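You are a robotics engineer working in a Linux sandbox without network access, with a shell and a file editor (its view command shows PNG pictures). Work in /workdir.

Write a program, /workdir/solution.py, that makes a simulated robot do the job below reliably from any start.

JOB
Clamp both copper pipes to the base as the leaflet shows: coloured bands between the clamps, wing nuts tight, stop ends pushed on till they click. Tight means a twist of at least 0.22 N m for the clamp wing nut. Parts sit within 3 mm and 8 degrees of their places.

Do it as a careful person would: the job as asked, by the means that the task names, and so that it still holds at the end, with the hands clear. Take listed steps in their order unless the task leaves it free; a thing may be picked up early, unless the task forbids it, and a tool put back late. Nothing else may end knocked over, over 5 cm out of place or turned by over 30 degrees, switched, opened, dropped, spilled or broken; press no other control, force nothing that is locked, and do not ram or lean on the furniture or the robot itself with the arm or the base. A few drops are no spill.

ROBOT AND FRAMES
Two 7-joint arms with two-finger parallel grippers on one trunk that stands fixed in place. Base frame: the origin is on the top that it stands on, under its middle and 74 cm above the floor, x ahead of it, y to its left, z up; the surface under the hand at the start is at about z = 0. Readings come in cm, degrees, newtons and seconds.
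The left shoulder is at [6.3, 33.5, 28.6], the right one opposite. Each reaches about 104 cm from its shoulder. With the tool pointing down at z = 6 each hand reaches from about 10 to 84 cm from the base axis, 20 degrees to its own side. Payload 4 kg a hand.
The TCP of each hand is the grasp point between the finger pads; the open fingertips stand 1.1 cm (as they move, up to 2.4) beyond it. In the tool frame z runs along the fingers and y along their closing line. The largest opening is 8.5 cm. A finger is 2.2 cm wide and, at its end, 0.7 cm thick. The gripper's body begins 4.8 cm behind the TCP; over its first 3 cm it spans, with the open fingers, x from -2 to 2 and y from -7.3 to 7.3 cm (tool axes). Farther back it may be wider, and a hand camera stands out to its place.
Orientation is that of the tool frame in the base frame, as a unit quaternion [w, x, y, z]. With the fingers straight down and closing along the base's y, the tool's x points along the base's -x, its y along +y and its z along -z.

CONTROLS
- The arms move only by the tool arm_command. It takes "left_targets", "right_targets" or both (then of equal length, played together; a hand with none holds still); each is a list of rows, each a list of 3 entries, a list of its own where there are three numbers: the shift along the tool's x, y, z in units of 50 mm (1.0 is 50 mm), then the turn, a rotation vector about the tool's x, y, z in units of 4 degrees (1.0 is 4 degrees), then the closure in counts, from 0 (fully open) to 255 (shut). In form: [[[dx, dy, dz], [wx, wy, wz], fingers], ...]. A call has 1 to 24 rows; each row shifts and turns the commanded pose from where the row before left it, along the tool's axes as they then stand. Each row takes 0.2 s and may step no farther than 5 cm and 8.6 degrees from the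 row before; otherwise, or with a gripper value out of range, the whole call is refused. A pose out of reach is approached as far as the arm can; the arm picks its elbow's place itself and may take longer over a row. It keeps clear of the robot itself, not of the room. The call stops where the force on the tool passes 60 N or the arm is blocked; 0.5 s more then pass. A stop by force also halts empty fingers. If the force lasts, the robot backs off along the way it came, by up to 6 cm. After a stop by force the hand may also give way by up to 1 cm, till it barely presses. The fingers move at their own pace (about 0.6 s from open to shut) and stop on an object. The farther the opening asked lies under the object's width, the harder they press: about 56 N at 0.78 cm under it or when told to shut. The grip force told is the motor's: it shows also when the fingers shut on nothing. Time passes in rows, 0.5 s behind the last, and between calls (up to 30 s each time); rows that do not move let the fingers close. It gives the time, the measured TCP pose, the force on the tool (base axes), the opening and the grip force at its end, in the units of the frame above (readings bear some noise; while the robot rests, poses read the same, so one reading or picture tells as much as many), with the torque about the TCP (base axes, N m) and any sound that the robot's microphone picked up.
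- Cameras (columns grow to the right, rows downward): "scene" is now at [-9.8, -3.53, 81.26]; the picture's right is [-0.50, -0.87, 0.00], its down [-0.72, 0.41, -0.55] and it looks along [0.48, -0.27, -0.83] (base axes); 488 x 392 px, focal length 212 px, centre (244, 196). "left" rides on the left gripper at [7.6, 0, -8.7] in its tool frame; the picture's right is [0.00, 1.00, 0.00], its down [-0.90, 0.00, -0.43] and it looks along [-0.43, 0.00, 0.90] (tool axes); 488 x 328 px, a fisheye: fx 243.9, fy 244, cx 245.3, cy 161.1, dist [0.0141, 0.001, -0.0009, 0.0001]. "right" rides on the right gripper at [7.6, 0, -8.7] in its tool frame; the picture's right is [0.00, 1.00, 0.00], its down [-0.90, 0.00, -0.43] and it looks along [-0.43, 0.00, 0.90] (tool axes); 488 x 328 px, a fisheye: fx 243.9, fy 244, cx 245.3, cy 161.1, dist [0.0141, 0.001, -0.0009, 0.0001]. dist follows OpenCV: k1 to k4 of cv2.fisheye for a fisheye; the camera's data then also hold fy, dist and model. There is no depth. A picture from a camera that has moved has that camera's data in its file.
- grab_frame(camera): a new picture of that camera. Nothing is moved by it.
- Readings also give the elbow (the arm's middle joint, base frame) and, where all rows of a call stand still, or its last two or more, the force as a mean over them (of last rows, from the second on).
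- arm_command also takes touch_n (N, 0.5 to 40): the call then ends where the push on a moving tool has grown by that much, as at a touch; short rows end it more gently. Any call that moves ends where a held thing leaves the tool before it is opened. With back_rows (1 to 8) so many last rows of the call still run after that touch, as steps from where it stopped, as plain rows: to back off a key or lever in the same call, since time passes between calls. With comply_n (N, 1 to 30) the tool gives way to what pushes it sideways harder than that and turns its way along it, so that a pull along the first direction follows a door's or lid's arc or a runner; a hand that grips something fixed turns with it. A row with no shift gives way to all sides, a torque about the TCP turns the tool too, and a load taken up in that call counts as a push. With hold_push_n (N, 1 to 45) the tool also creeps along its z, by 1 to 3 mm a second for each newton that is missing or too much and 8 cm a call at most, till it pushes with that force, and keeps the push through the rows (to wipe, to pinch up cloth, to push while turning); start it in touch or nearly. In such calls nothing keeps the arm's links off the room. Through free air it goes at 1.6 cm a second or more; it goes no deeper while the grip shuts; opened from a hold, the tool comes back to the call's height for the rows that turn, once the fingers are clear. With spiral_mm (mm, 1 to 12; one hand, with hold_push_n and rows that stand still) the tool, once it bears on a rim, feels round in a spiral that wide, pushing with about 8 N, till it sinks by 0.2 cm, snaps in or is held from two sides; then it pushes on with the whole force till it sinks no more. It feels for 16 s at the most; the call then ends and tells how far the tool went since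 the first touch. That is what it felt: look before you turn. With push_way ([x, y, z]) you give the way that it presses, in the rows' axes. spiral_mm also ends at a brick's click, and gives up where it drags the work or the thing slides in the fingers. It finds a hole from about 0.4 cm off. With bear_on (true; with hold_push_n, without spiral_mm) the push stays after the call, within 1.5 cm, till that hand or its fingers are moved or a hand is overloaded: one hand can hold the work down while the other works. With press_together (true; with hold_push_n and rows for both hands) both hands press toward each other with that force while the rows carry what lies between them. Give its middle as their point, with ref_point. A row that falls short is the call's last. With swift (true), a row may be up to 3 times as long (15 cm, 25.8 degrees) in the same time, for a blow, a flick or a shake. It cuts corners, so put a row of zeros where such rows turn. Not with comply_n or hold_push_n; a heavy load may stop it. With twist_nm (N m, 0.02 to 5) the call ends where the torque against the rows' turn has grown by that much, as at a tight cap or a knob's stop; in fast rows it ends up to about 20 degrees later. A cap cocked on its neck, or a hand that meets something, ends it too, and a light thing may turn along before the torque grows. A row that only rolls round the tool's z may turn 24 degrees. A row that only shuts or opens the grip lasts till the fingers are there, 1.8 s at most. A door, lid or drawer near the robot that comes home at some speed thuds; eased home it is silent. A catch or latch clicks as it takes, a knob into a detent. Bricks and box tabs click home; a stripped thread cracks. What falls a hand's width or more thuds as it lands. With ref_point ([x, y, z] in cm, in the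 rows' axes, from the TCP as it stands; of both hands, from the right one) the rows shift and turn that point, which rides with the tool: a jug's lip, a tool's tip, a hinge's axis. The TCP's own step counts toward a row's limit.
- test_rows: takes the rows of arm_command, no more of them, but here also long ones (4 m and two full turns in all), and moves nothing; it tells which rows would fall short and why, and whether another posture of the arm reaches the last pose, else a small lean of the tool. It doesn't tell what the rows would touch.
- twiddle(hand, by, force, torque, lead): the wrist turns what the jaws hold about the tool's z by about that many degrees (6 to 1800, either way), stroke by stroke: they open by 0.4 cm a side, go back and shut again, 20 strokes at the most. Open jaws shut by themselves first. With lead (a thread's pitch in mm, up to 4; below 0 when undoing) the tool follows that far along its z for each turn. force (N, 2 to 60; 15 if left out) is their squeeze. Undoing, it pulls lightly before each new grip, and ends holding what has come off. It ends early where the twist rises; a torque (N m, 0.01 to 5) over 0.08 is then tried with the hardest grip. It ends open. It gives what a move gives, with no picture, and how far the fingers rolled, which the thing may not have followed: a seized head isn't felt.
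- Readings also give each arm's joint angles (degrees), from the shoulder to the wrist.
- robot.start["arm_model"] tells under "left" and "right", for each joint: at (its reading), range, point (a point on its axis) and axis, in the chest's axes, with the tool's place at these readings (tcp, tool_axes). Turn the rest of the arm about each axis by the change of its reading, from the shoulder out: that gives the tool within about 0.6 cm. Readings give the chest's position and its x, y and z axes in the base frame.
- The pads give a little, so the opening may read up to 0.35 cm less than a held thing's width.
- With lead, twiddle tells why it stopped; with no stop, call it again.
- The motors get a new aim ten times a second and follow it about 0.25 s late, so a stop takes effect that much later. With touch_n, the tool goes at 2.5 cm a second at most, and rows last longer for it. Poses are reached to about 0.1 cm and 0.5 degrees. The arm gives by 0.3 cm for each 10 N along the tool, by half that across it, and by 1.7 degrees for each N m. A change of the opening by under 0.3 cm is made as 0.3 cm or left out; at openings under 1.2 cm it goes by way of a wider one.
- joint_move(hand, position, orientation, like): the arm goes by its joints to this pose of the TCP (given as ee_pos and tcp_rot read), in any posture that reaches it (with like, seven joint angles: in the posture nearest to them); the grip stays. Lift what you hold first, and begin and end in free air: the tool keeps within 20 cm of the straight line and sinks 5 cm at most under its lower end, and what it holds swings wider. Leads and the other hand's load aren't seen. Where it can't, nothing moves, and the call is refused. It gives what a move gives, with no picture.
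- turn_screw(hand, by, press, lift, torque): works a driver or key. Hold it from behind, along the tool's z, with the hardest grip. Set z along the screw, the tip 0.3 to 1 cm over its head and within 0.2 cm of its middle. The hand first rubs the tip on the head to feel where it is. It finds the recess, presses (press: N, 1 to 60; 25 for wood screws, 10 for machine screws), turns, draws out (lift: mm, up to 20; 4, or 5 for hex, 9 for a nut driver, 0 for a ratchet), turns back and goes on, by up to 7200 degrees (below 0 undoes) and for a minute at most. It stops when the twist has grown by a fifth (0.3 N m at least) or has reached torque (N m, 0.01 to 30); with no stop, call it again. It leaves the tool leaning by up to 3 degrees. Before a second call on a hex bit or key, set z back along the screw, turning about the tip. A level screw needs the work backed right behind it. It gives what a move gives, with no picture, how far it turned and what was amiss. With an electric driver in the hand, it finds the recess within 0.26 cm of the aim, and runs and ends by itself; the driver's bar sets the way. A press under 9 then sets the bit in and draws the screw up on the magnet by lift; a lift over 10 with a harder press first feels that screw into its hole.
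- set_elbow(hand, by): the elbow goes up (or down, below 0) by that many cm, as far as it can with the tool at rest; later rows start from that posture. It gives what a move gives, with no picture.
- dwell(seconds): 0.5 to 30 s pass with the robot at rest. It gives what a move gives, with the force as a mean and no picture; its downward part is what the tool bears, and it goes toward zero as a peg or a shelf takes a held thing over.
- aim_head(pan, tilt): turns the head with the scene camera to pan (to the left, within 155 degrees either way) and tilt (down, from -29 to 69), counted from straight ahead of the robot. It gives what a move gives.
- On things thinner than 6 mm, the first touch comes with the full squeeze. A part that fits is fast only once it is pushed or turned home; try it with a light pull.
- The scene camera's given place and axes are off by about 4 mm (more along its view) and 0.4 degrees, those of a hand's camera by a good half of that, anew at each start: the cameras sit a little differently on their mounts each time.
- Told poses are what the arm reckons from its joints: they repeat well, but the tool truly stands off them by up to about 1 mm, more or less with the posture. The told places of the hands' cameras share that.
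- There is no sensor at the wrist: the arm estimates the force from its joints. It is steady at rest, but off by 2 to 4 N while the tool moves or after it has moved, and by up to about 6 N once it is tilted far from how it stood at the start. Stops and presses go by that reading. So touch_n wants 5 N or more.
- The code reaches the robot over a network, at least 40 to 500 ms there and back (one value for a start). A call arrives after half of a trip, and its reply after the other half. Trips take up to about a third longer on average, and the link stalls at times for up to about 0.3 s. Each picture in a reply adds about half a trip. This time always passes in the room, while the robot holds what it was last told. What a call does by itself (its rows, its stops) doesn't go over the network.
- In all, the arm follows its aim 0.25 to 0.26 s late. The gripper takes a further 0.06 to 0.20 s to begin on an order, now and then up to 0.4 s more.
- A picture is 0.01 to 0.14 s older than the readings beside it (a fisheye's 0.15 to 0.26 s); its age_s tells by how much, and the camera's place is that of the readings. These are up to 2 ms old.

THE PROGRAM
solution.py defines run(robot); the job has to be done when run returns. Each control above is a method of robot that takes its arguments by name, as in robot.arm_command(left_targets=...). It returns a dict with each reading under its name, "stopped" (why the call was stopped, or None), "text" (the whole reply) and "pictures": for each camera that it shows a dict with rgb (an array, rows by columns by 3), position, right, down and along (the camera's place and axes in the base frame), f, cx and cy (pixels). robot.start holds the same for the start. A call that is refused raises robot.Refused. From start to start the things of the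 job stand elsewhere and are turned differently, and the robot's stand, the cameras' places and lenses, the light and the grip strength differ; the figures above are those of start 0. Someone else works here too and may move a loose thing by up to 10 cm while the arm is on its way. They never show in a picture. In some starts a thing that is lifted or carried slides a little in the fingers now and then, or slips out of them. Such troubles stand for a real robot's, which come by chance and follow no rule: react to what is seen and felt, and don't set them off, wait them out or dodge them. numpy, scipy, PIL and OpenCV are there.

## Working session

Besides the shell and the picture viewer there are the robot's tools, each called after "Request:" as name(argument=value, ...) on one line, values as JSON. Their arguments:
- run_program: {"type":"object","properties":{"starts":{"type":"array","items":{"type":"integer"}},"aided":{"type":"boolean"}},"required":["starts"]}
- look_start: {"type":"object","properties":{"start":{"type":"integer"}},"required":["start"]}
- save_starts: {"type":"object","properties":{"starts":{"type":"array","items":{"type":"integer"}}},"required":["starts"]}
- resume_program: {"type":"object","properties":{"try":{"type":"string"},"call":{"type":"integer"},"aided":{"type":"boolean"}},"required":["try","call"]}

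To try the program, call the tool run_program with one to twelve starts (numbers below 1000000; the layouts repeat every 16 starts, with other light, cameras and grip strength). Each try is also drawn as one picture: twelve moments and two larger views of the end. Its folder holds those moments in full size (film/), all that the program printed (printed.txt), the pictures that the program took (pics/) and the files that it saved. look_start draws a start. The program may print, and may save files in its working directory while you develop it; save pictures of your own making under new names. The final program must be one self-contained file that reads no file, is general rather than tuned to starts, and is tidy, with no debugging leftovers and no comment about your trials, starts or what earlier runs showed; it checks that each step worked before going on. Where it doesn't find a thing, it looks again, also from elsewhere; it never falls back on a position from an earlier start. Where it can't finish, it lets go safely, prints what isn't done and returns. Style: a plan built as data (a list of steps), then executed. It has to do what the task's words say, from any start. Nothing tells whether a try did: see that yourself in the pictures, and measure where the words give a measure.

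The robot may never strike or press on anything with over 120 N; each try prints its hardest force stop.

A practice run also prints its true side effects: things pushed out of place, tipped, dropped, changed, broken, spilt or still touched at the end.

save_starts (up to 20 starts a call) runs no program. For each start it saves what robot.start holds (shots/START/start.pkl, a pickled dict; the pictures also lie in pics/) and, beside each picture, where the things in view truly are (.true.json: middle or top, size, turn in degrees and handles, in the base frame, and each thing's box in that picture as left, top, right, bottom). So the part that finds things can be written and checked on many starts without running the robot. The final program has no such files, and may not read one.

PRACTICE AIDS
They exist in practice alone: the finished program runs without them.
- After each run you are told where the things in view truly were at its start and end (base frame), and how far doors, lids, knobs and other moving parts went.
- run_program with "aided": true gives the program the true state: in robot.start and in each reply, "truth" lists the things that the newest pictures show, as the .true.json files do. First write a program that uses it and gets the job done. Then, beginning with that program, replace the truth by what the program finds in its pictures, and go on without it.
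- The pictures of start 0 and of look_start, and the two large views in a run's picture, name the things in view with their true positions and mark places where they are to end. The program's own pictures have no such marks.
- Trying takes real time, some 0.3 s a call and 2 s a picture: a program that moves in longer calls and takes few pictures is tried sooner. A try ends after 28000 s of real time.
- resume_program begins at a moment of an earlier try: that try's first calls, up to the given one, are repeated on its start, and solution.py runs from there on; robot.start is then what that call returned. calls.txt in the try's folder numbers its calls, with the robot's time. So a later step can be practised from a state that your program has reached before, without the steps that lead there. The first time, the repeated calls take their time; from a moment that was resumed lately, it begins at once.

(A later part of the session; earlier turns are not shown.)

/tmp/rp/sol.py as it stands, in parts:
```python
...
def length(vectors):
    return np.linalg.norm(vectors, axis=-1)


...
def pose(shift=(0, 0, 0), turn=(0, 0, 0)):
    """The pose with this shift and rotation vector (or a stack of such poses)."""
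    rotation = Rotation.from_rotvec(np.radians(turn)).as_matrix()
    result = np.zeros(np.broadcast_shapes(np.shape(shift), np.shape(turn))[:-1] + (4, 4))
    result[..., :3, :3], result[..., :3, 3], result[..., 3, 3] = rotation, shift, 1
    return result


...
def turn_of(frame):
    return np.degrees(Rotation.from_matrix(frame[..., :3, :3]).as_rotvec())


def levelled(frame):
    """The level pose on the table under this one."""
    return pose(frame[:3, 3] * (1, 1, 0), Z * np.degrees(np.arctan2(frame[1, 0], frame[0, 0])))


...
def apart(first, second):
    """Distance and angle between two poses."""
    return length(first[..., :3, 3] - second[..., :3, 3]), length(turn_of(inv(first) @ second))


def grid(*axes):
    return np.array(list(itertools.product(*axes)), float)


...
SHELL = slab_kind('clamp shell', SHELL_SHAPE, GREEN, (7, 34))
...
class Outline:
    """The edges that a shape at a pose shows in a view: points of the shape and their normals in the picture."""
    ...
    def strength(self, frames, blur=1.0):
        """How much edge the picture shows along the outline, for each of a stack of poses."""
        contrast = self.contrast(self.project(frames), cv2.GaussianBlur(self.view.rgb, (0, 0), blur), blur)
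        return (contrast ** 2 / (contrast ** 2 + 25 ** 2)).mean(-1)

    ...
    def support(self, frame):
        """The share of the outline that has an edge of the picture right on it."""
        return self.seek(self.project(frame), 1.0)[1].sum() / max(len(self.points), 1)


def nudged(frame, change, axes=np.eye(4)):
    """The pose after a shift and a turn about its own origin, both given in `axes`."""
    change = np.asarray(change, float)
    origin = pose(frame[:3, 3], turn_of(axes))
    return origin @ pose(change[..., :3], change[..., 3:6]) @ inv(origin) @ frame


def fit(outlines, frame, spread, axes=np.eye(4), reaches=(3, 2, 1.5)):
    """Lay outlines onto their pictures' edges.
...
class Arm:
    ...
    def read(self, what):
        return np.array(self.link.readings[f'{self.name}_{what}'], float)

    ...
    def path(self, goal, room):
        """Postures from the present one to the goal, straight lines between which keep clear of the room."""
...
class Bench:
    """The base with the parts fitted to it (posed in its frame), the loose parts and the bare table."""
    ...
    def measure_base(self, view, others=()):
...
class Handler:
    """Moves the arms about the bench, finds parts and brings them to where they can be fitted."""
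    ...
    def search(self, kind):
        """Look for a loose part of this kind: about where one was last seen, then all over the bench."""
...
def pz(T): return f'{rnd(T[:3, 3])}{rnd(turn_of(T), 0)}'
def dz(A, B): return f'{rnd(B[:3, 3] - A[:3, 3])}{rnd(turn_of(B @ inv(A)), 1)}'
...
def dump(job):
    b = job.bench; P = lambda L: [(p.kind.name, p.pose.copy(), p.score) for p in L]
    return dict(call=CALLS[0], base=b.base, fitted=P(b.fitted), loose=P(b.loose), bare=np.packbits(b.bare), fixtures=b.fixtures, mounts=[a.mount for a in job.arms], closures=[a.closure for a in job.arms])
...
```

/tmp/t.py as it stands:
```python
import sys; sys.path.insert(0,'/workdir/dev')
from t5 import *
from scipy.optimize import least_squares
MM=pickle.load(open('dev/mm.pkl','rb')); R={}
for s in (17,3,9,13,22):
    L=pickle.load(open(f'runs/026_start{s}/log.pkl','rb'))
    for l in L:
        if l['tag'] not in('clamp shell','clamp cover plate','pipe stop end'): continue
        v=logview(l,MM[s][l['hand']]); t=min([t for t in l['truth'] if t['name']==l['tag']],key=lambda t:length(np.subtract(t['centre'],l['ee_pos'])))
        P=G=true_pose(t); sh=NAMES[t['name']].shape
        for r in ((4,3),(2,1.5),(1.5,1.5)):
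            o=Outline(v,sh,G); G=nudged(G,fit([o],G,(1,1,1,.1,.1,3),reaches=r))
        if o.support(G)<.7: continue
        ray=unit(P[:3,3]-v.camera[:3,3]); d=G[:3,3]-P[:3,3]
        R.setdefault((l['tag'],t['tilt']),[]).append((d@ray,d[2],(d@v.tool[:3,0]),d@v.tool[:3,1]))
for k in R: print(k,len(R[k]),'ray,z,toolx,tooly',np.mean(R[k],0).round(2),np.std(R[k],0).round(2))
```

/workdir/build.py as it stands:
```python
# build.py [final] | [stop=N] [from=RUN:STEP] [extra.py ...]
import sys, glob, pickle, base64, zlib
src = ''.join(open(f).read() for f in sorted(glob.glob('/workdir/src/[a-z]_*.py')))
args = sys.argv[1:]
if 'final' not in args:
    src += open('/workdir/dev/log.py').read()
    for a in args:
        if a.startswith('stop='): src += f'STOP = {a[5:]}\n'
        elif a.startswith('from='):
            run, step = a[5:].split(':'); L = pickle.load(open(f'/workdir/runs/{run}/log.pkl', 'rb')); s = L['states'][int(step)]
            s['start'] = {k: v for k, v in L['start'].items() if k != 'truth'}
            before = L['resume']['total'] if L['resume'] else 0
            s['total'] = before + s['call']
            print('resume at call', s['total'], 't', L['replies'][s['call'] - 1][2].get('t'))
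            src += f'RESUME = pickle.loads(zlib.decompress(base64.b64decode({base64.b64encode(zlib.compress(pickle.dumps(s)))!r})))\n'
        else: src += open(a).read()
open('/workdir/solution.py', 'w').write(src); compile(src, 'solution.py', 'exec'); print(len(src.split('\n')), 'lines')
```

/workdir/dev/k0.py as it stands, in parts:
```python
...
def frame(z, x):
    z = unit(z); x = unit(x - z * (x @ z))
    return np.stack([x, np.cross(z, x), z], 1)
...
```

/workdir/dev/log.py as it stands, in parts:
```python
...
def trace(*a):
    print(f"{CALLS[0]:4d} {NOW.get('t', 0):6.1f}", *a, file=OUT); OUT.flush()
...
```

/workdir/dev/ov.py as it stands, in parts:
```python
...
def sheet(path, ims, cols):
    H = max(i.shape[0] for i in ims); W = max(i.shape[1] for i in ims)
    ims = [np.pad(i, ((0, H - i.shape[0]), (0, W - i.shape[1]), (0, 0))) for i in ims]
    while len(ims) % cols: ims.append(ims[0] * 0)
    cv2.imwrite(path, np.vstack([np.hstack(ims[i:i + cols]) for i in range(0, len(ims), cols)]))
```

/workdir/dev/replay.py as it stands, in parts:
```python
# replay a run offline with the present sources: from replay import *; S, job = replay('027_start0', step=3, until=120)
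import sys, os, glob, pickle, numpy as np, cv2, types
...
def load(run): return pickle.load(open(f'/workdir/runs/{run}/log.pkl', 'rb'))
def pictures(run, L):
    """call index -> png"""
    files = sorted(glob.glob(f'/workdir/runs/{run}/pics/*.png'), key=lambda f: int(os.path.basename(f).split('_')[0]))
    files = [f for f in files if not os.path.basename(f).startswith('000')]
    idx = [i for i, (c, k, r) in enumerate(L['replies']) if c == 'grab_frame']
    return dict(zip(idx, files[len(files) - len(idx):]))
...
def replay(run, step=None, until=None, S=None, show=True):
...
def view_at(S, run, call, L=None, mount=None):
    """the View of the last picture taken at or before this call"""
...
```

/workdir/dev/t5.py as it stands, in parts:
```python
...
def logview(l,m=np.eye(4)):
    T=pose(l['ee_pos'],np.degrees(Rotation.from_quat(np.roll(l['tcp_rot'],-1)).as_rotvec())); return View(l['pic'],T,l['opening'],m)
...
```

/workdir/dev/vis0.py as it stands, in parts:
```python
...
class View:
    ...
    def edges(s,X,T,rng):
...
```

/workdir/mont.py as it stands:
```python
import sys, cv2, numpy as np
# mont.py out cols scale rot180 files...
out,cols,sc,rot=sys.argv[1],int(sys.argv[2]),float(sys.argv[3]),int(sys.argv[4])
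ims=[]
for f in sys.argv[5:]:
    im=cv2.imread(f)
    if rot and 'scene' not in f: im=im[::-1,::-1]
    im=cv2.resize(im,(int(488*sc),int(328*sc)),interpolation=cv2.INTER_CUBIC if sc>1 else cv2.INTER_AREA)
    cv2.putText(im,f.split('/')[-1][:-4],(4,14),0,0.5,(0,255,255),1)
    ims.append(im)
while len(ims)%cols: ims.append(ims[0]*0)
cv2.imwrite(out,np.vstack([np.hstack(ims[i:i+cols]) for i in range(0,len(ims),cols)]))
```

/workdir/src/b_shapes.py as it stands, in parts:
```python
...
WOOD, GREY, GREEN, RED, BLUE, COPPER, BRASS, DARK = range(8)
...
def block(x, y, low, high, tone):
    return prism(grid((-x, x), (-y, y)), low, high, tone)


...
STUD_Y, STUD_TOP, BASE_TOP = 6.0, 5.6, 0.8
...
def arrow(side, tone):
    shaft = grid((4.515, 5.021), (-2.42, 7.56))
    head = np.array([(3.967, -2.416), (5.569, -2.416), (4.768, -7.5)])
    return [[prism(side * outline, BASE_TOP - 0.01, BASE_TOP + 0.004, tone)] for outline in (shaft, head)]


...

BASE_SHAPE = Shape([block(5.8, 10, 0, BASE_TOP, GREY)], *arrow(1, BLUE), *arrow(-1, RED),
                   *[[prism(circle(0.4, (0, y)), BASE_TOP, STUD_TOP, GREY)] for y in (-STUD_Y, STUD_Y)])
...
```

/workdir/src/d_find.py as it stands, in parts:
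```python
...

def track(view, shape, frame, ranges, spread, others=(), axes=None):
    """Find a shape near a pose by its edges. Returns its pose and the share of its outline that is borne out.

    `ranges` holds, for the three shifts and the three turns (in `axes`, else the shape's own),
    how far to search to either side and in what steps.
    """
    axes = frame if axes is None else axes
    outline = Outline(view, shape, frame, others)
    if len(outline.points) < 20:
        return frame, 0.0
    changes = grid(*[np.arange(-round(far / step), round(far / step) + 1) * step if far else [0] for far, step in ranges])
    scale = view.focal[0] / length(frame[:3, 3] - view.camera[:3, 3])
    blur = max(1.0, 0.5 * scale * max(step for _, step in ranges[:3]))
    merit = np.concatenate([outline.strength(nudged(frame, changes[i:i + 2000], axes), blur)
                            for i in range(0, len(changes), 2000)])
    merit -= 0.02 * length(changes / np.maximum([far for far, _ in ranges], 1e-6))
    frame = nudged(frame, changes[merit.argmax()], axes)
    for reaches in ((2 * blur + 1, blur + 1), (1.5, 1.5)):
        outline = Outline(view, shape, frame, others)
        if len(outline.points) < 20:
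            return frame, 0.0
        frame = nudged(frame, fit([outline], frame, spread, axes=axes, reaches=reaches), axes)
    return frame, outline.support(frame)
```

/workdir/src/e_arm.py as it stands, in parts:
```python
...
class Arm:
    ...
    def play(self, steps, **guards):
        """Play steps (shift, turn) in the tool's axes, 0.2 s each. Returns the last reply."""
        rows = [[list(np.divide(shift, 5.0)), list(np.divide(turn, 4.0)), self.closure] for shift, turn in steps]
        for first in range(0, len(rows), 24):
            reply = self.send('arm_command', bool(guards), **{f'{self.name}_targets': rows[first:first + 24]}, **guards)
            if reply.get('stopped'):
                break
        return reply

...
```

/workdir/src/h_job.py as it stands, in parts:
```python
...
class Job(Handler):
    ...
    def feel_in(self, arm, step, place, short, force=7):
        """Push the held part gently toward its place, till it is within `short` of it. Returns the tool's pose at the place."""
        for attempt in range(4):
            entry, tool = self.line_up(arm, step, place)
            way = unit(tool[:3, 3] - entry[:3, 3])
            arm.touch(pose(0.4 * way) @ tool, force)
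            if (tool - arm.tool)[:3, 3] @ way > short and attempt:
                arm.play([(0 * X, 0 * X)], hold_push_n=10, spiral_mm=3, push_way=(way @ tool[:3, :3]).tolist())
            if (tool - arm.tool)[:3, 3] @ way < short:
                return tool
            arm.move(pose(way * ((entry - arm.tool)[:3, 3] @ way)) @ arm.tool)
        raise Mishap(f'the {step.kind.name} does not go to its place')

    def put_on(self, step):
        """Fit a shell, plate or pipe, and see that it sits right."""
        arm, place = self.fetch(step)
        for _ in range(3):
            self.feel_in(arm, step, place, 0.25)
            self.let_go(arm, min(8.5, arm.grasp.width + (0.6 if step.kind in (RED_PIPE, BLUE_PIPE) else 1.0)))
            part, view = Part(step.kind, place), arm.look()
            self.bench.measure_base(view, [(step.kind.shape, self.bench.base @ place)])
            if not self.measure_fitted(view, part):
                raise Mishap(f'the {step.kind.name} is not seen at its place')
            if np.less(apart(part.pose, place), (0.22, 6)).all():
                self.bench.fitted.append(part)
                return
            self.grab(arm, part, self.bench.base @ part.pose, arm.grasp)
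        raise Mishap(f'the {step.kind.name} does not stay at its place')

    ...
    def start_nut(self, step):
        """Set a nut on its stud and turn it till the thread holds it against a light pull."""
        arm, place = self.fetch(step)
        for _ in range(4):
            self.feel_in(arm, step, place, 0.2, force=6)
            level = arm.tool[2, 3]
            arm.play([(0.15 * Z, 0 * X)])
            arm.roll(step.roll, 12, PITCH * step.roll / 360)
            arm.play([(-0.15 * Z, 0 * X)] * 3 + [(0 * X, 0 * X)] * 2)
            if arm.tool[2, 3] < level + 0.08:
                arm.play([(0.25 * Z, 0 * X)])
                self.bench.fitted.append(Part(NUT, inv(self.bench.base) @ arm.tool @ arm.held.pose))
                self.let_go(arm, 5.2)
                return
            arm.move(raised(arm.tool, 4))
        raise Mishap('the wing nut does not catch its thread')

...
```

```bash
cd /workdir && python3 - <<'EOF'
p='/workdir/src/b_shapes.py'; s=open(p).read()
s=s.replace("grid((4.515, 5.021), (-2.42, 7.56))","grid((4.51, 4.99), (-2.4, 7.5))").replace("[(3.967, -2.416), (5.569, -2.416), (4.768, -7.5)]","[(3.95, -2.4), (5.55, -2.4), (4.75, -7.45)]").replace("block(5.8, 10, 0, BASE_TOP, GREY)","block(5.74, 9.93, 0, BASE_TOP, GREY)")
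open(p,'w').write(s)
EOF
cat > dev/t4.py <<'EOF'
import sys; sys.path.insert(0,'/workdir/dev')
from t5 import *
MM={}
for s in (17,3,9,13,22):
    L=pickle.load(open(f'runs/026_start{s}/log.pkl','rb')); MM[s]={}; B0=[t for l in L for t in l['truth'] if t['name']=='clamp base'][0]['centre']
    for h in('left','right'):
        vs=[logview(l) for l in L if l['tag']=='cal' and l['hand']==h]; B=pose((*B0[:2],0)); m=np.eye(4)
        for reaches in ((10,7,4),(3,2,1.5),(1.5,1.5)):
            B=levelled(B); O=[Outline(v,BASE_SHAPE,B) for v in vs]
            c=fit(O,B,[1,1,0,.5,.5,3,.3,.3,1,.5,.5,.1],reaches=reaches); B=nudged(B,c); m=m@pose(c[6:9],c[9:])
            for v in vs: v.camera=v.told@m
        print(h[0],(B[:3,3]-[*B0[:2],0]).round(2),turn_of(B).round(2),m[:3,3].round(2),turn_of(m).round(2),[float(round(o.support(B),2)) for o in O]); MM[s][h]=m
pickle.dump(MM,open('dev/mm.pkl','wb'))
EOF
python3 dev/t4.py; python3 /tmp/t.py
```

```text
l [-0.09 -0.03  0.  ] [ 0.   -0.22  0.05] [0.06 0.01 0.1 ] [-0.05  0.1  -0.  ] [0.99, 0.99, 1.0]
r [0.04 0.08 0.  ] [-0.11 -0.27 -0.25] [-0.07  0.14  0.15] [-0.41 -0.04  0.  ] [0.97, 0.99, 0.98]
l [-0.08 -0.05  0.  ] [ 0.08 -0.05  0.1 ] [-0.05 -0.18  0.14] [-0.04  0.23  0.01] [0.99, 0.98, 0.99]
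r [-0.08  0.05  0.  ] [ 0.09 -0.09  0.2 ] [-0.05  0.17 -0.68] [-0.05  0.42  0.01] [0.99, 0.99, 0.99]
l [-0.12 -0.09  0.  ] [-0.05  0.16 -0.23] [ 0.05 -0.18 -0.18] [-0.13  0.1  -0.  ] [1.0, 1.0, 0.99]
r [-0.08  0.04  0.  ] [-0.02 -0.11 -0.13] [ 0.05  0.25 -0.33] [-0.23 -0.28 -0.  ] [1.0, 1.0, 0.99]
l [ 0.04 -0.17  0.  ] [-0.23 -0.07  0.15] [-0.1  -0.14  0.46] [-0.09  0.34  0.  ] [1.0, 1.0, 0.99]
r [-0.11  0.06  0.  ] [ 0.06 -0.18  0.17] [ 0.01 -0.07 -0.38] [0.18 0.09 0.  ] [0.98, 0.98, 1.0]
l [0.06 0.12 0.  ] [ 0.03 -0.01 -0.1 ] [0.26 0.27 0.01] [-0.05 -0.08 -0.  ] [0.98, 0.97, 0.98]
r [ 0.   -0.02  0.  ] [-0.04 -0.04  0.18] [-0.26 -0.07 -0.33] [-0.25  0.19  0.01] [0.99, 1.0, 1.0]
('clamp shell', 180) 5 ray,z,toolx,tooly [-0.09  0.07  0.05  0.06] [0.03 0.04 0.04 0.05]
('clamp shell', 0) 8 ray,z,toolx,tooly [ 0.06 -0.07  0.02 -0.02] [0.06 0.05 0.03 0.08]
('clamp cover plate', 0) 8 ray,z,toolx,tooly [ 0.04 -0.02 -0.06 -0.  ] [0.05 0.05 0.09 0.08]
('pipe stop end', 90) 15 ray,z,toolx,tooly [-0.19  0.19  0.04 -0.02] [0.19 0.17 0.14 0.08]
```

```bash
cd /workdir && python3 - <<'EOF'
p='/workdir/src/d_find.py'; s=open(p).read()
i=s.index('def track(')
s=s[:i]+'''def track(view, shape, frame, ranges, spread, others=(), axes=None):
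    """Find a shape near a pose by its edges. Returns its pose and the share of its outline that is borne out.

    `ranges` holds, for the three shifts and the three turns (in `axes`, else the shape's own),
    how far to search to either side and in what steps.
    """
    axes = frame if axes is None else axes
    steps = [np.arange(-round(far / step), round(far / step) + 1) * step for far, step in ranges]
    shifts = pose(grid(*steps[:3]) @ axes[:3, :3].T)
    scale = view.focal[0] / length(frame[:3, 3] - view.camera[:3, 3])
    blur = max(1.0, 0.5 * scale * max(step for far, step in ranges[:3] if far))

    def scanned(turn):
        tilted = nudged(frame, (0, 0, 0, *turn), axes)
        outline = Outline(view, shape, tilted, others)
        merit = outline.strength(shifts @ tilted, blur) if len(outline.points) >= 20 else np.zeros(1)
        return merit.max(), shifts[merit.argmax()] @ tilted

    def refined(guess):
        for reaches in ((2 * blur + 2, blur + 1.5), (2, 1.5), (1.5, 1.5)):
            outline = Outline(view, shape, guess, others)
            if len(outline.points) < 20:
                return guess, 0.0
            guess = nudged(guess, fit([outline], guess, spread, axes, reaches), axes)
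        return guess, outline.support(guess)

    scans = sorted(map(scanned, grid(*steps[3:])), key=lambda scan: -scan[0])
    results = [refined(guess) for guess in [frame] + [guess for _, guess in scans[:3]]]
    return max(results, key=lambda result: result[1] - np.dot(apart(result[0], frame), (0.01, 0.001)))
'''
open(p,'w').write(s)
EOF
cat > /tmp/t.py <<'EOF'
import sys,time; sys.path.insert(0,'/workdir/dev')
from replay import *; from ov import dots, sheet
run='027_start0'; L=load(run)
S,job=replay(run,None,70,show=False); mount=job.arms[1].mount; print([S.pz(a.mount) for a in job.arms],S.pz(job.bench.base))
rng=np.random.default_rng(0)
for call in (88,115,138,164,187):
    i=call-1
    v=view_at(S,run,call,L,mount); t=[t for t in L['replies'][i][2]['truth'] if 'shell' in t['name'] and t['centre'][2]>5][0]
    F=S.pose(t['centre'],(0,0,90))
    for k in range(3):
        P=S.nudged(F,rng.uniform(-1,1,6)*[.9,.05,.9,1,18,1],v.tool); t0=time.time()
        G,s=S.track(v,S.SHELL.shape,P,[(1, 0.12), S.FIXED, (1.0, 0.12), S.FIXED, (20, 4), S.FIXED],(0.2, 0.1, 0.2, 1, 3, 1),axes=v.tool)
        print(t['tilt'],S.dz(F,G),round(s,2),round(time.time()-t0,2),end=' | ')
    b=S.Bench(); b.base=L['states'][1]['base']; b.measure_base(v,[(S.SHELL.shape,G)])
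    print('base',S.dz(S.pose((33,-18,0)),b.base))
EOF
python3 /tmp/t.py
```

```text
halt: end
['[-0.05, -0.11, 0.27][0.0, 0.0, 0.0]', '[-0.16, 0.08, -0.41][0.0, 0.0, 0.0]'] [33.12, -18.04, 0.0][0.0, 0.0, -1.0]
2 [-0.12, -0.08, 0.11][2.0, -0.5, -0.4] 0.88 0.61 | 2 [-0.12, -0.07, 0.11][2.0, -0.5, -0.5] 0.88 0.58 | 2 [-0.12, -0.08, 0.11][2.0, -0.5, -0.5] 0.88 0.59 | base [-0.03, 0.04, 0.0][0.1, -0.3, -0.2]
1 [-0.05, -0.04, 0.05][0.5, -0.7, -1.1] 0.88 0.57 | 1 [-0.05, -0.04, 0.04][0.4, -0.6, -1.0] 0.87 0.6 | 1 [-0.05, -0.05, 0.04][0.4, -0.9, -1.0] 0.91 0.56 | base [-0.01, 0.03, -0.02][0.0, -0.4, -0.1]
1 [-0.1, -0.1, 0.06][0.2, -0.8, -1.0] 0.86 0.59 | 1 [-0.09, -0.09, 0.06][0.2, -0.7, -1.1] 0.89 0.58 | 1 [-0.09, -0.09, 0.07][0.2, -0.7, -1.1] 0.85 0.56 | base [-0.03, 0.05, -0.03][-0.1, -0.2, -0.1]
1 [-0.03, -0.04, 0.09][0.8, -0.4, -0.8] 0.9 0.59 | 1 [-0.03, -0.04, 0.08][0.8, -0.3, -0.8] 0.88 0.58 | 1 [-0.04, -0.03, 0.09][0.7, -0.5, -0.6] 0.89 0.55 | base [-0.03, 0.07, -0.01][0.1, -0.3, -0.2]
7 [-0.12, -0.05, 0.1][7.0, -0.7, -0.7] 0.85 0.56 | 7 [-0.12, -0.04, 0.11][7.1, -0.7, -0.7] 0.86 0.58 | 7 [-0.12, -0.04, 0.11][7.1, -0.7, -0.6] 0.85 0.58 | base [-0.03, 0.02, -0.02][0.1, -0.2, -0.1]
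```

```bash
cd /workdir && sed -i 's/self.feel_in(arm, step, place, 0.25)/self.feel_in(arm, step, place, 0.4)/; s/arm.touch(pose(0.4 \* way) @ tool, force)/arm.touch(pose(0.6 * way) @ tool, force)/; s/self.feel_in(arm, step, place, 0.2, force=6)/self.feel_in(arm, step, place, 0.35, force=6)/' src/h_job.py && sed -i 's/for _ in range(6):\n            try/XX/' src/h_job.py && cat >> dev/log.py <<'EOF'
_recover = Handler.recover; FAILS = [0]
def counted_recover(self):
    FAILS[0] += 1
    if FAILS[0] > MAX_FAILS: trace('GIVE UP', traceback.format_exc().strip().split('\n')[-1]); raise SystemExit
    _recover(self)
MAX_FAILS = 4
Handler.recover = counted_recover
_run2 = run
def run(robot):
    try: _run2(robot)
    except SystemExit: print('dev: gave up')
EOF
python3 build.py
```

```text
1786 lines
```

Request:
run_program(starts=[0,2,5], aided=true)

```text
start 0: the program ran to its end; ended at 833 s after 470 calls; force stops 0; side effects: none; picture: runs/028_start0/film.png
truly, at the start (base frame, cm): clamp shell middle [12.1, -13.3, 0.9], turned 170.0 degrees; clamp shell middle [21.2, 11.6, 0.9], turned -66.0 degrees; clamp cover plate middle [28.6, 2.2, 0.5], turned -2.0 degrees; clamp shell middle [33.4, -55.0, 0.9], turned -123.0 degrees; clamp shell middle [15.3, -42.8, 0.9], turned -63.0 degrees; clamp cover plate middle [20.8, -18.2, 0.5], turned 31.0 degrees; red banded pipe middle [45.6, -2.4, 1.9], turned -96.0 degrees; blue banded pipe middle [47.8, -38.0, 1.9], turned -110.0 degrees; clamp wing nut middle [34.5, 6.7, 0.6], turned -150.0 degrees; clamp wing nut middle [32.3, -43.1, 0.6], turned 5.0 degrees; pipe stop end middle [14.6, -5.9, 1.5], turned 73.0 degrees; pipe stop end middle [17.3, -29.1, 1.5], turned 124.0 degrees;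 blue pipe holder middle [47.7, -38.3, 0.8], turned -110.0 degrees; red pipe holder middle [45.6, -2.1, 0.8], turned -96.0 degrees; grey parts bin middle [64.0, -66.0, 3.0], turned -90.0 degrees; pipe run leaflet middle [67.2, -21.6, 13.3], turned -94.0 degrees
truly, at the end (base frame, cm): clamp shell middle [33.0, -12.0, 1.7], turned 90.0 degrees; clamp shell middle [32.9, -23.9, 3.5], turned -90.0 degrees; clamp cover plate middle [32.9, -23.9, 4.3], turned 90.0 degrees; clamp shell middle [32.9, -24.0, 1.7], turned -90.0 degrees; clamp shell middle [33.0, -11.9, 3.5], turned 90.0 degrees; clamp cover plate middle [33.0, -12.0, 4.3], turned 90.0 degrees; red banded pipe middle [31.2, -15.8, 2.6], turned 174.0 degrees; blue banded pipe middle [34.7, -20.2, 2.6], turned 174.0 degrees; clamp wing nut middle [34.5, 6.7, 0.6], turned -150.0 degrees; clamp wing nut middle [32.3, -43.1, 0.6], turned 5.0 degrees; pipe stop end middle [14.6, -5.9, 1.5], turned 73.0 degrees; pipe stop end middle [17.3, -29.1, 1.5], turned 124.0 degrees; blue pipe holder middle [47.7, -38.3, 0.8], turned -110.0 degrees; clamp base middle [33.0, -18.0, 2.8], turned -90.0 degrees; grey parts bin middle [64.0, -66.0, 3.0], turned -90.0 degrees; scrap tray middle [30.0, 86.0, 1.5], turned -90.0 degrees
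put a cover plate on stud 1: stopped in row 4 (right hand): the held thing left the tool; the commanded pose is now the measured one
start a wing nut on stud 1: the wing nut is not where it was
start a wing nut on stud 1: the wing nut is not where it was
start a wing nut on stud 1: the wing nut is not where it was
start a wing nut on stud 1: the wing nut is not where it was
dev: gave up

start 2: the program ran to its end; ended at 1373 s after 810 calls; force stops 0; side effects: cl cover1 on the floor; picture: runs/028_start2/film.png
truly, at the start (base frame, cm): 
truly, at the end (base frame, cm): clamp cover plate middle [28.0, 1.1, 4.3], turned -91.0 degrees; clamp shell middle [28.0, 13.0, 3.5], turned 90.0 degrees; clamp cover plate middle [81.6, -74.0, -73.5], turned -19.0 degrees; red banded pipe middle [26.2, 9.0, 2.6], turned 180.0 degrees; blue banded pipe middle [29.8, 4.6, 2.6], turned 152.0 degrees; clamp wing nut middle [18.0, 33.4, 0.6], turned 1.0 degrees; pipe stop end middle [16.2, 19.1, 1.5], turned 96.0 degrees; pipe stop end middle [13.6, -5.5, 1.5], turned 118.0 degrees; grey parts bin middle [59.0, -41.0, 3.0], turned -90.0 degrees; black parts bin middle [59.0, 55.0, 3.0], turned -90.0 degrees
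put a cover plate on stud 2: the cover plate is not where it was
put a cover plate on stud 2: no cover plate is to be found
put a cover plate on stud 2: no cover plate is to be found
put a cover plate on stud 2: the cover plate is not where it was
put a cover plate on stud 2: no cover plate is to be found
dev: gave up

start 5: the program ran to its end; ended at 1063 s after 510 calls; force stops 0; side effects: none; picture: runs/028_start5/film.png
truly, at the start (base frame, cm): 
truly, at the end (base frame, cm): clamp shell middle [33.0, 28.1, 3.5], turned 90.0 degrees; clamp cover plate middle [33.0, 28.1, 4.3], turned -91.0 degrees; clamp shell middle [32.9, 16.1, 3.5], turned 89.0 degrees; clamp cover plate middle [33.0, 16.1, 4.3], turned -90.0 degrees; red banded pipe middle [31.2, 24.3, 2.6], turned 177.0 degrees; blue banded pipe middle [34.8, 19.7, 2.6], turned 177.0 degrees; clamp wing nut middle [27.8, 47.6, 0.6], turned -13.0 degrees; clamp wing nut middle [26.9, -16.1, 0.6], turned 18.0 degrees; pipe stop end middle [22.4, 37.2, 1.5], turned 123.0 degrees; pipe stop end middle [11.0, 19.4, 1.5], turned 92.0 degrees; blue pipe holder middle [43.4, 7.9, 0.8], turned -95.0 degrees; grey parts bin middle [64.0, -26.0, 3.0], turned -90.0 degrees; red pipe holder middle [49.6, 40.0, 0.8], turned -103.0 degrees
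put an upper shell on stud 1: the fingers did not close on the clamp shell as they should
put an upper shell on stud 2: the clamp shell is not where it was
put a cover plate on stud 2: the cover plate does not stay at its place
start a wing nut on stud 1: the wing nut is not where it was
start a wing nut on stud 1: the wing nut is not where it was
dev: gave up
```

```bash
cd /workdir; cat > tr.py <<'EOF'
import sys,re
# tr.py RUN [first call] [last call] : compact trace
L=open(f'/workdir/runs/{sys.argv[1]}/trace.txt').read().split('\n'); a,b=(list(map(int,sys.argv[2:4]))+[0,99999][len(sys.argv[2:4]):])
n=0
for l in L:
    m=re.match(r'\s*(\d+)\s+([\d.]+) (.*)',l)
    if m: n=int(m.group(1)); l=m.group(1)+' '+m.group(3).strip()
    if a<=n<=b and not ('force on the tool changed' in l and 'arm_command' in l and not re.search('snap|click|thud',l)):
        print(re.sub(r'(\d)\.0\b',r'\1',l).replace(', ',' ').replace('measure_','').replace('<run_path>.Mishap: ','').replace('0.','.').strip()[:230])
EOF
python3 tr.py 028_start0 70
```

```text
70 base [-.02 -.25 .23][-.1 .2 -.2] s.99 at [32.96 -18.27 .23]
70 look_around base [33.13 -18.06 0][0 0 0] mounts ['[-.13 -.16 .25][0 0 0]' '[-.1 .13 -.44][0 0 0]']
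plate [28.6 2.2 .5] up[0 0 1] .93
end [14.6 -5.9 1.5] up[0 0 1] .88
shell [21.3 11.7 .9] up[0 0 -1] .96
shell [12 -13.2 .9] up[0 0 1] .94
nut [35 6 1] up[-.9 0 -.4] .89
plate [2.6 -18.1 .5] up[0 0 1] .93
pipe [45.4 -4.6 1.9] up[0 0 1] .84
nut [52.1 -25.4 0] up[0 0 1] .51
nut [21.6 -21 0] up[0 0 1] .51
end [17.3 -28.8 1.5] up[0 0 1] .86
shell [15.3 -42.7 .9] up[0 0 -1] .93
nut [32.3 -42 1] up[-.9 0 -.4] .88
shell [33.4 -54.9 .9] up[0 0 1] .92
pipe [48.7 -35.4 1.2] up[0 0 1] .86 cpu 16
70 STEP 1 put a lower shell on stud 1 cpu 17
70 choose shell [33.4 -54.9 .9] up[0 0 1] .92 cpu 5
77 inspect right shell [33.3 -55 .9] up[0 0 1] .97 moved [.2 .2] TRUE [33.4 -55 .9] -123 0
84 take right lean 15 open 6.68 q[-28 23 -3 120 24 41 63] final
88 held [.05 .03 .26][0 4.1 .3] s.86 at [33.07 -24.11 1.63] TRUE [33.1 -24.1 1.5] -91 3
88 base [-.12 .11 .05][-.1 -.2 .2] s.99 at [33 -17.94 .05]
93 held [-.01 0 .05][-.4 -.2 -.3] s.91 at [32.95 -23.99 7.11] TRUE [33 -23.9 7] -90 1
93 base [-.01 -.08 .03][.2 .1 -.1] s.98 at [32.99 -18.03 .08]
99 feel_in [-.02 .07 .38][-.2 -.1 -.2] F[0 -2 2] q[39 35 4 128 26 31 30]
103 base [0 .11 -.04][0 .1 0] s.99 at [32.99 -17.91 .04]
103 fitted True [-.04 -.14 .08][1.3 0 -.2] s.93 TRUE [33 -24 1.9] -90 5
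103 STEP 2 put a lower shell on stud 2 cpu 27
103 choose shell [12 -13.2 .9] up[0 0 1] .94 cpu 4
111 inspect left shell [12.2 -13.2 .9] up[0 0 1] .98 moved [.2 0] TRUE [12.1 -13.3 .9] 170 0
118 take left lean 0 open 6.72 q[82 33 -1 98 1 49 -72] final cpu 4
121 held [-.09 -.13 -.03][-.4 -.1 .7] s.9 at [33.07 -11.86 1.95] TRUE [33 -11.9 1.9] 90 0
121 base [.08 -.12 -.04][.3 -.1 -.3] s.99 at [33.06 -18.03 0]
125 held [.05 -.01 -.05][.1 -.2 -.1] s.9 at [33.11 -12.13 7.23] TRUE [33 -12.1 7.1] 90 1
125 base [.04 -.1 .04][-.4 .2 0] s1 at [33.1 -18.13 .04]
128 feel_in [-.07 .01 .06][-.2 .2 -.1] F[-1 0 2] q[59 48 -1 90 1 42 31]
132 base [-.03 .05 -.04][.1 .2 0] s.99 at [33.08 -18.08 0]
132 fitted True [-.05 .01 -.08][.2 -.1 0] s1 TRUE [33 -12.1 1.7] 90 0
132 STEP 3 clear the way for the pipes cpu 38
136 inspect left plate [28.7 2.2 .5] up[0 0 1] .94 moved [.2 .5] TRUE [28.6 2.2 .5] -2 0
143 take left lean 0 open 2.99 q[51 24 -4 114 3 42 36] stage [41 20 0] cpu 10
148 set_down plate [41 20 .5] up[0 0 1] .70
148 STEP 4 lay the red pipe in the shells cpu 48
148 choose pipe [45.4 -4.6 1.9] up[0 0 1] .84
152 inspect left pipe [45.5 -4.6 1.9] up[0 0 1] .88 moved [.1 .7] TRUE [45.6 -2.4 1.9] -96 90
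159 take left lean 0 open 2.16 q[43 41 -1 80 1 59 52] final
162 held [-.01 -.09 -.07][.1 -.5 .2] s.95 at [31.35 -18.07 11.34] TRUE [31.2 -15.9 11.3] 68 90
162 base [.05 -.02 0][-.1 -.4 .1] s.99 at [33.13 -18.1 .01]
166 held [.04 -.02 .01][.2 0 .1] s.97 at [31.32 -18.13 4.65] TRUE [31.2 -15.9 4.5] 93 91
166 base [.03 -.02 .05][0 .4 0] s.98 at [33.16 -18.13 .06]
168 feel_in [-.02 -.11 .01][.7 -.2 -.2] F[0 1 0] q[63 51 -1 77 0 52 26]
172 base [.02 .02 -.06][-.2 .7 0] s.98 at [33.17 -18.11 0]
172 fitted True [-.01 -.18 .16][.2 0 0] s.96 TRUE [31.2 -15.9 2.6] 167 90
180 held [-.05 -.08 .1][0 -.6 .3] s.95 at [31.46 -18.08 11.05] TRUE [31.3 -15.9 11] 160 90
180 base [-.04 .01 0][.2 -1.1 -.1] s.99 at [33.13 -18.09 0]
185 held [.03 -.02 -.02][.1 -.2 0] s.95 at [31.27 -18.12 4.64] TRUE [31.1 -15.9 4.5] 149 91
185 base [.03 -.02 .07][0 .4 0] s.98 at [33.17 -18.12 .07]
189 feel_in [0 -.02 .04][.8 .3 -.1] F[0 2 -1] q[62 51 -2 78 1 52 26]
193 base [.01 .03 -.07][-.2 .3 0] s.98 at [33.17 -18.08 0]
193 fitted True [-.06 -.12 .16][.4 0 -.2] s.94 TRUE [31.2 -15.9 2.6] 169 90
193 STEP 5 lay the blue pipe in the shells cpu 57
193 choose pipe [48.7 -35.4 1.2] up[0 0 1] .86
200 inspect right pipe [48.5 -35.9 1.9] up[0 0 1] .89 moved [.9 .3] TRUE [47.8 -38 1.9] -110 90
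204 inspect right pipe [48.6 -36 1.9] up[0 0 1] .86 moved [0 .3] TRUE [47.8 -38 1.9] -110 90
211 take right lean 0 open 2.16 q[-5 28 -2 105 2 47 71] final
214 held [-.03 -.04 -.09][.1 -.8 0] s.91 at [35.02 -18.16 11.35] TRUE [35 -2.2 11.3] 172 90
214 base [-.17 .12 .04][-.2 -.6 .2] s.98 at [33 -17.97 .04]
222 held [.03 .05 .01][.3 .2 -.1] s.94 at [34.96 -17.94 4.64] TRUE [34.9 -20 4.5] 62 91
222 base [.03 -.02 .03][.1 .2 -.1] s.98 at [33.04 -17.99 .07]
228 feel_in [-.06 -.1 .09][-.2 0 -.1] F[-1 1 -1] q[26 30 -2 129 3 20 60]
232 base [-.06 0 -.02][.1 -1 .1] s.98 at [32.97 -17.98 .05]
232 fitted True [-.08 .08 .18][.2 0 .1] s.95 TRUE [34.7 -2.2 2.6] 117 90
232 STEP 6 put an upper shell on stud 1 cpu 63
232 choose shell [21.3 11.7 .9] up[0 0 -1] .96
237 inspect right shell [21.2 11.5 .9] up[0 0 -1] .99 moved [.2 .1] TRUE [21.2 11.6 .9] -66 180
244 take right lean 15 open 6.72 q[75 42 -3 84 12 67 31] final cpu 4
247 held [.06 .01 -.01][-.4 -1.7 0] s.96 at [32.82 -23.95 1.94] TRUE [32.8 -23.9 1.8] -90 178
247 base [.05 .03 0][-.1 1 -.1] s.99 at [33.03 -17.96 .05]
253 held [.01 -.02 .01][.2 .2 0] s.99 at [32.97 -23.97 7.14] TRUE [33 -23.9 7] -91 179
253 base [-.02 .02 .03][.2 -.4 .1] s.99 at [33.01 -17.94 .07]
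259 feel_in [-.06 -.03 .05][-.4 0 .2] F[0 0 1] q[34 31 3 131 22 28 38]
263 base [0 0 -.03][-.1 .2 0] s.99 at [33.01 -17.94 .05]
263 fitted True [-.09 .05 .07][-.2 0 -.1] s.96 TRUE [32.9 -23.9 3.5] -90 180
263 STEP 7 put an upper shell on stud 2 cpu 73
263 choose shell [15.3 -42.7 .9] up[0 0 -1] .93
268 inspect right shell [15.3 -42.8 .9] up[0 0 -1] .98 moved [.1 0] TRUE [15.3 -42.8 .9] -63 180
275 take right lean 30 open 6.68 q[-56 22 -1 132 -4 55 -4] final
280 held [-.12 .04 -.04][-.1 0 0] s.95 at [33.1 -12 11.02] TRUE [33.1 -12 1.9] 90 180
280 base [-.06 0 -.05][-.1 .3 -.1] s.91 at [32.96 -17.94 0]
285 held [-.07 -.01 .02][.3 -1 .2] s.94 at [33.02 -11.98 7.13] TRUE [33.1 -11.9 7] 90 179
285 base [.01 .05 .05][.1 -.4 .2] s.93 at [32.97 -17.89 .04]
294 held [.08 .02 -.04][-.6 1.1 -.4] s.96 at [33.01 -11.84 1.85] TRUE [33 -11.8 1.7] 90 179
294 base [0 -.05 -.03][-.2 .4 -.3] s.93 at [32.97 -17.94 .01]
302 held [-.05 0 .06][.4 -.4 .3] s.9 at [32.93 -12.01 7.09] TRUE [33 -11.9 7] 89 179
302 base [.01 .03 .01][.4 -.1 .1] s.9 at [32.98 -17.91 .02]
305 feel_in [-.08 -.1 .1][.1 0 -.1] F[-2 1 1] q[53 45 -2 104 21 58 20] cpu 5
309 base [-.04 -.02 -.04][-.3 0 0] s.96 at [32.95 -17.93 -.02]
309 fitted True [-.06 .06 .07][.2 -.3 -.4] s.91 TRUE [33 -11.9 3.5] 90 180
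309 STEP 8 put a cover plate on stud 1 cpu 82
309 choose plate [2.9 -18.3 .5] up[0 0 1] .95
313 inspect right plate [2.7 -18.2 .5] up[0 0 1] .94 moved [.2 .3] TRUE [2.8 -18.2 .5] 31 0
320 * arm_command stopped in row 4 (right hand): the held thing left the tool; the comma
320 RECOVER stopped in row 4 (right hand): the held thing left the tool; the commanded pose is now the measured one ['run' 'action' 'put_on' 'fetch' 'take' 'grab' 'move' 'play' 'send']
323 STEP 8 put a cover plate on stud 1 cpu 89
323 choose plate [41 20 .5] up[0 0 1] .70
328 inspect right plate [41 19.9 .5] up[0 0 1] .87 moved [.1 .6] TRUE [41.1 20 .5] 45 0
339 take right lean 0 open 7.48 q[56 54 0 56 0 70 -12] final cpu 4
343 held [.11 .05 -.28][.6 .3 .7] s1 at [32.94 -23.8 1.77] TRUE [33 -23.8 1.6] 89 0
343 base [.1 -.07 .09][-.1 -.1 -.1] s.99 at [33.04 -18 .07]
351 held [.02 -.03 -.03][-.3 .1 -.1] s.99 at [33.06 -23.92 6.84] TRUE [33.1 -23.9 6.6] 90 1
351 base [0 0 .05][.2 -.1 0] s.99 at [33.04 -18 .11]
355 feel_in [-.08 .01 .16][.2 0 .3] F[0 -1 0] q[16 27 -2 136 3 17 69]
359 base [0 -.01 -.1][0 .2 0] s.99 at [33.04 -18.01 .02]
359 fitted True [-.14 .03 .04][0 .2 .2] s.95 TRUE [32.9 -23.9 4.3] 90 0
359 STEP 9 put a cover plate on stud 2 cpu 97
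403 search found cpu 5
403 choose plate [21 -17.9 .5] up[0 0 1] .92 cpu 5
410 inspect left plate [21.1 -18.1 .5] up[0 0 1] .85 moved [.2 .2] TRUE [2.9 -18.1 .5] 41 0
417 take left lean 0 open 7.48 q[71 41 -4 84 3 56 64] final cpu 4
420 held [.13 -.08 -.17][-.1 -.8 .1] s.99 at [33.19 -12.18 1.65] TRUE [33.1 -12.1 1.5] 90 0
420 base [.06 -.07 -.02][-.1 -.1 -.2] s.99 at [33.09 -18.08 0]
428 held [.05 -.02 -.01][0 -.2 .1] s.99 at [33.16 -12.07 6.72] TRUE [33 -12 6.6] 90 1
428 base [.02 -.03 .04][.2 -.1 0] s.99 at [33.11 -18.12 .04]
433 feel_in [-.01 .01 .16][.4 -.5 -.1] F[-1 0 1] q[59 45 0 90 0 45 31]
437 base [0 .07 -.04][-.1 .3 0] s.99 at [33.11 -18.05 .01]
437 fitted True [-.03 .01 .08][.4 -.2 .4] s.91 TRUE [33 -12 4.3] 90 0
437 STEP 10 start a wing nut on stud 1 cpu 109
437 choose nut [21.6 -21 0] up[0 0 1] .51
441 RECOVER the wing nut is not where it was ['run' 'action' 'start_nut' 'fetch' 'take' 'inspect']
444 STEP 10 start a wing nut on stud 1 cpu 112
444 choose nut [52.1 -25.4 0] up[0 0 1] .51
452 RECOVER the wing nut is not where it was ['run' 'action' 'start_nut' 'fetch' 'take' 'inspect']
455 STEP 10 start a wing nut on stud 1 cpu 115
455 choose nut [35.1 5.8 1] up[-.9 0 -.4] .89
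460 RECOVER the wing nut is not where it was ['run' 'action' 'start_nut' 'fetch' 'take' 'inspect']
463 STEP 10 start a wing nut on stud 1 cpu 130
463 choose nut [32.3 -42.2 1] up[-.9 0 -.4] .91
470 GIVE UP the wing nut is not where it was
470 END cpu 144
```

```bash
cd /workdir && sed -i "s/.replace('0.','.').strip()\[:230\])/.strip()[:230])/" tr.py && python3 - <<'EOF'
s=open('/workdir/tr.py').read()
s=s.replace("print(re.sub(r'(\\d)\\.0\\b',r'\\1',l)","if not re.search(os.environ.get('G',''),l): continue\n        print(re.sub(r'\\b0\\.','.',re.sub(r'(\\d)\\.0\\b',r'\\1',l))").replace('import sys,re','import sys,re,os')
open('/workdir/tr.py','w').write(s)
EOF
G='RECOVER|\*|take|set_down|choose plate|inspect.*plate' python3 tr.py 028_start2 | cut -c1-150; echo; G='RECOVER|\*|fitted|feel_in' python3 tr.py 028_start5 230| cut -c1-150; python3 mont.py /tmp/m.png 2 1 1 runs/028_start0/pics/{441,452,460,470}_*.png
```

```text
89 take right lean 0 open 6.68 q[87 37 -2 91 2 52 47] final cpu 3
117 take right lean 30 open 6.72 q[-14 25 -1 126 -6 58 -7] final cpu 3
143 inspect right plate [26.7 -11.2 .5] up[0 0 1] .90 moved [.1 .4]
150 take right lean 15 open 7.52 q[44 27 0 115 -2 54 -6] stage [37 -61 0] cpu 7
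155 * arm_command None thud
156 * arm_command None thud
156 set_down plate [37 -61 .5] up[0 0 1] .70
170 take left lean 0 open 2.16 q[13 23 -2 115 2 42 80] final
202 take left lean 0 open 2.2 q[48 43 -1 76 1 61 28] final
239 take right lean 0 open 6.68 q[73 66 -4 29 3 85 36] final cpu 3
275 take left lean 15 open 6.72 q[89 36 5 96 -17 36 -143] final cpu 3
296 choose plate [17.7 2.6 .5] up[0 0 1] .91
305 inspect right plate [17.6 2.5 .5] up[0 0 1] .91 moved [.1 .1] TRUE [17.7 2.6 .5] -168 0
312 take right lean 0 open 7.52 q[71 24 -1 116 1 39 -61] final cpu 5
354 choose plate [37 -61 .5] up[0 0 1] .70
360 RECOVER the cover plate is not where it was ['run' 'action' 'put_on' 'fetch' 'take' 'inspect']
503 RECOVER no cover plate is to be found ['run' 'action' 'put_on' 'fetch' 'choose' 'search']
645 RECOVER no cover plate is to be found ['run' 'action' 'put_on' 'fetch' 'choose' 'search']
664 choose plate [38.3 71.7 1.5] up[-1 0 0] .66
668 RECOVER the cover plate is not where it was ['run' 'action' 'put_on' 'fetch' 'take' 'inspect']

232 fitted True [-.12 -.05 .04][.4 0 0] s0.97
242 RECOVER the fingers did not close on the clamp shell as they should ['run' 'action' 'put_on' 'fetch' 'take' 'grab']
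273 feel_in [-.06 .04 .05][-.2 -.2 0] F[-1 3 1] q[34 30 2 130 -2 21 -119]
277 fitted True [-.05 .04 -.02][.4 0 -.1] s0.95
283 RECOVER the clamp shell is not where it was ['run' 'action' 'put_on' 'fetch' 'take' 'inspect']
317 feel_in [-.02 .06 .06][-.1 0 .1] F[2 1 0] q[39 37 1 127 36 40 20]
321 fitted True [-.04 -.07 .08][0 .1 0] s0.99 TRUE [33 28 3.5] 90 180
347 feel_in [-.03 .06 .08][.2 .1 .3] F[-1 2 0] q[34 29 2 129 -1 23 -121]
351 fitted True [.01 .07 .15][-.4 .2 .6] s0.98 TRUE [33 16.1 4.3] -90 0
378 feel_in [-.02 -.01 .1][0 -.1 .1] F[3 2 0] q[39 36 1 126 35 43 21]
382 fitted True [-.03 -.18 .27][.9 0 -.2] s0.98 TRUE [33 28 4.3] -90 0
403 feel_in [-.01 .06 .11][.1 0 .3] F[2 2 1] q[39 36 0 126 36 43 20]
407 fitted True [.08 -.15 .18][1.3 -.1 -.5] s0.99 TRUE [33 28 4.3] -91 0
436 feel_in [-.03 .02 .1][.2 -.2 -.2] F[3 1 2] q[39 37 -1 126 37 44 18] cpu 3
440 fitted True [-.02 -.07 .22][.5 -.4 -1.4] s0.99 TRUE [33 28.1 4.3] -91 0
449 RECOVER the cover plate does not stay at its place ['run' 'action' 'put_on']
483 feel_in [.01 -.02 .17][.2 .2 -.3] F[2 3 0] q[41 36 4 126 34 42 24]
487 fitted True [.02 0 .15][.7 -.3 -.5] s1 TRUE [33 28.1 4.3] -91 0
500 RECOVER the wing nut is not where it was ['run' 'action' 'start_nut' 'fetch' 'take' 'inspect'][ WARN:0@0.007] global loadsave.cpp:275 findDecoder imread_('runs/028_start0/pics/441_*.png'): can't open/read file: check file path/integrity
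Traceback (most recent call last):
  File "/workdir/mont.py", line 7, in <module>
    if rot and 'scene' not in f: im=im[::-1,::-1]
                                    ~~^^^^^^^^^^^
TypeError: 'NoneType' object is not subscriptable
```

View /tmp/m.png

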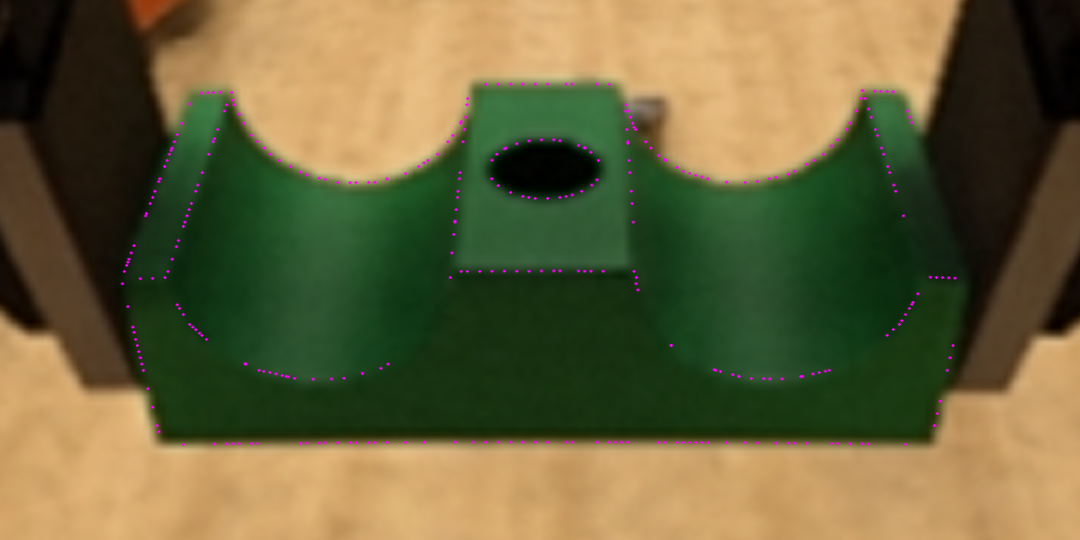

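```bash
cd /workdir && cat > pic.py <<'EOF'
import sys; sys.path.insert(0,'/workdir/dev')
from replay import *
# pic.py cols scale RUN:call[:x,y,w,h] ...  -> /tmp/m.png
cols,sc=int(sys.argv[1]),float(sys.argv[2]); ims=[]; C={}
for a in sys.argv[3:]:
    a=a.split(':'); run=a[0] or run
    if run not in C: C[run]=pictures(run,load(run))
    i=max(j for j in C[run] if j<int(a[1])); im=cv2.imread(C[run][i])[::-1,::-1]
    if len(a)>2: x,y,w,h=map(int,a[2].split(',')); im=im[y:y+h,x:x+w]
    im=cv2.resize(im,None,fx=sc,fy=sc,interpolation=cv2.INTER_CUBIC if sc>1 else cv2.INTER_AREA); cv2.putText(im,f'{run[-7:]} {i+1}',(4,12),0,.4,(0,255,255),1); ims.append(im)
from ov import sheet; sheet('/tmp/m.png',ims,cols)
EOF
python3 pic.py 3 .75 028_start0:441 :452 :460 :470 028_start2:360 028_start5:500
```

```text
(no output)
```

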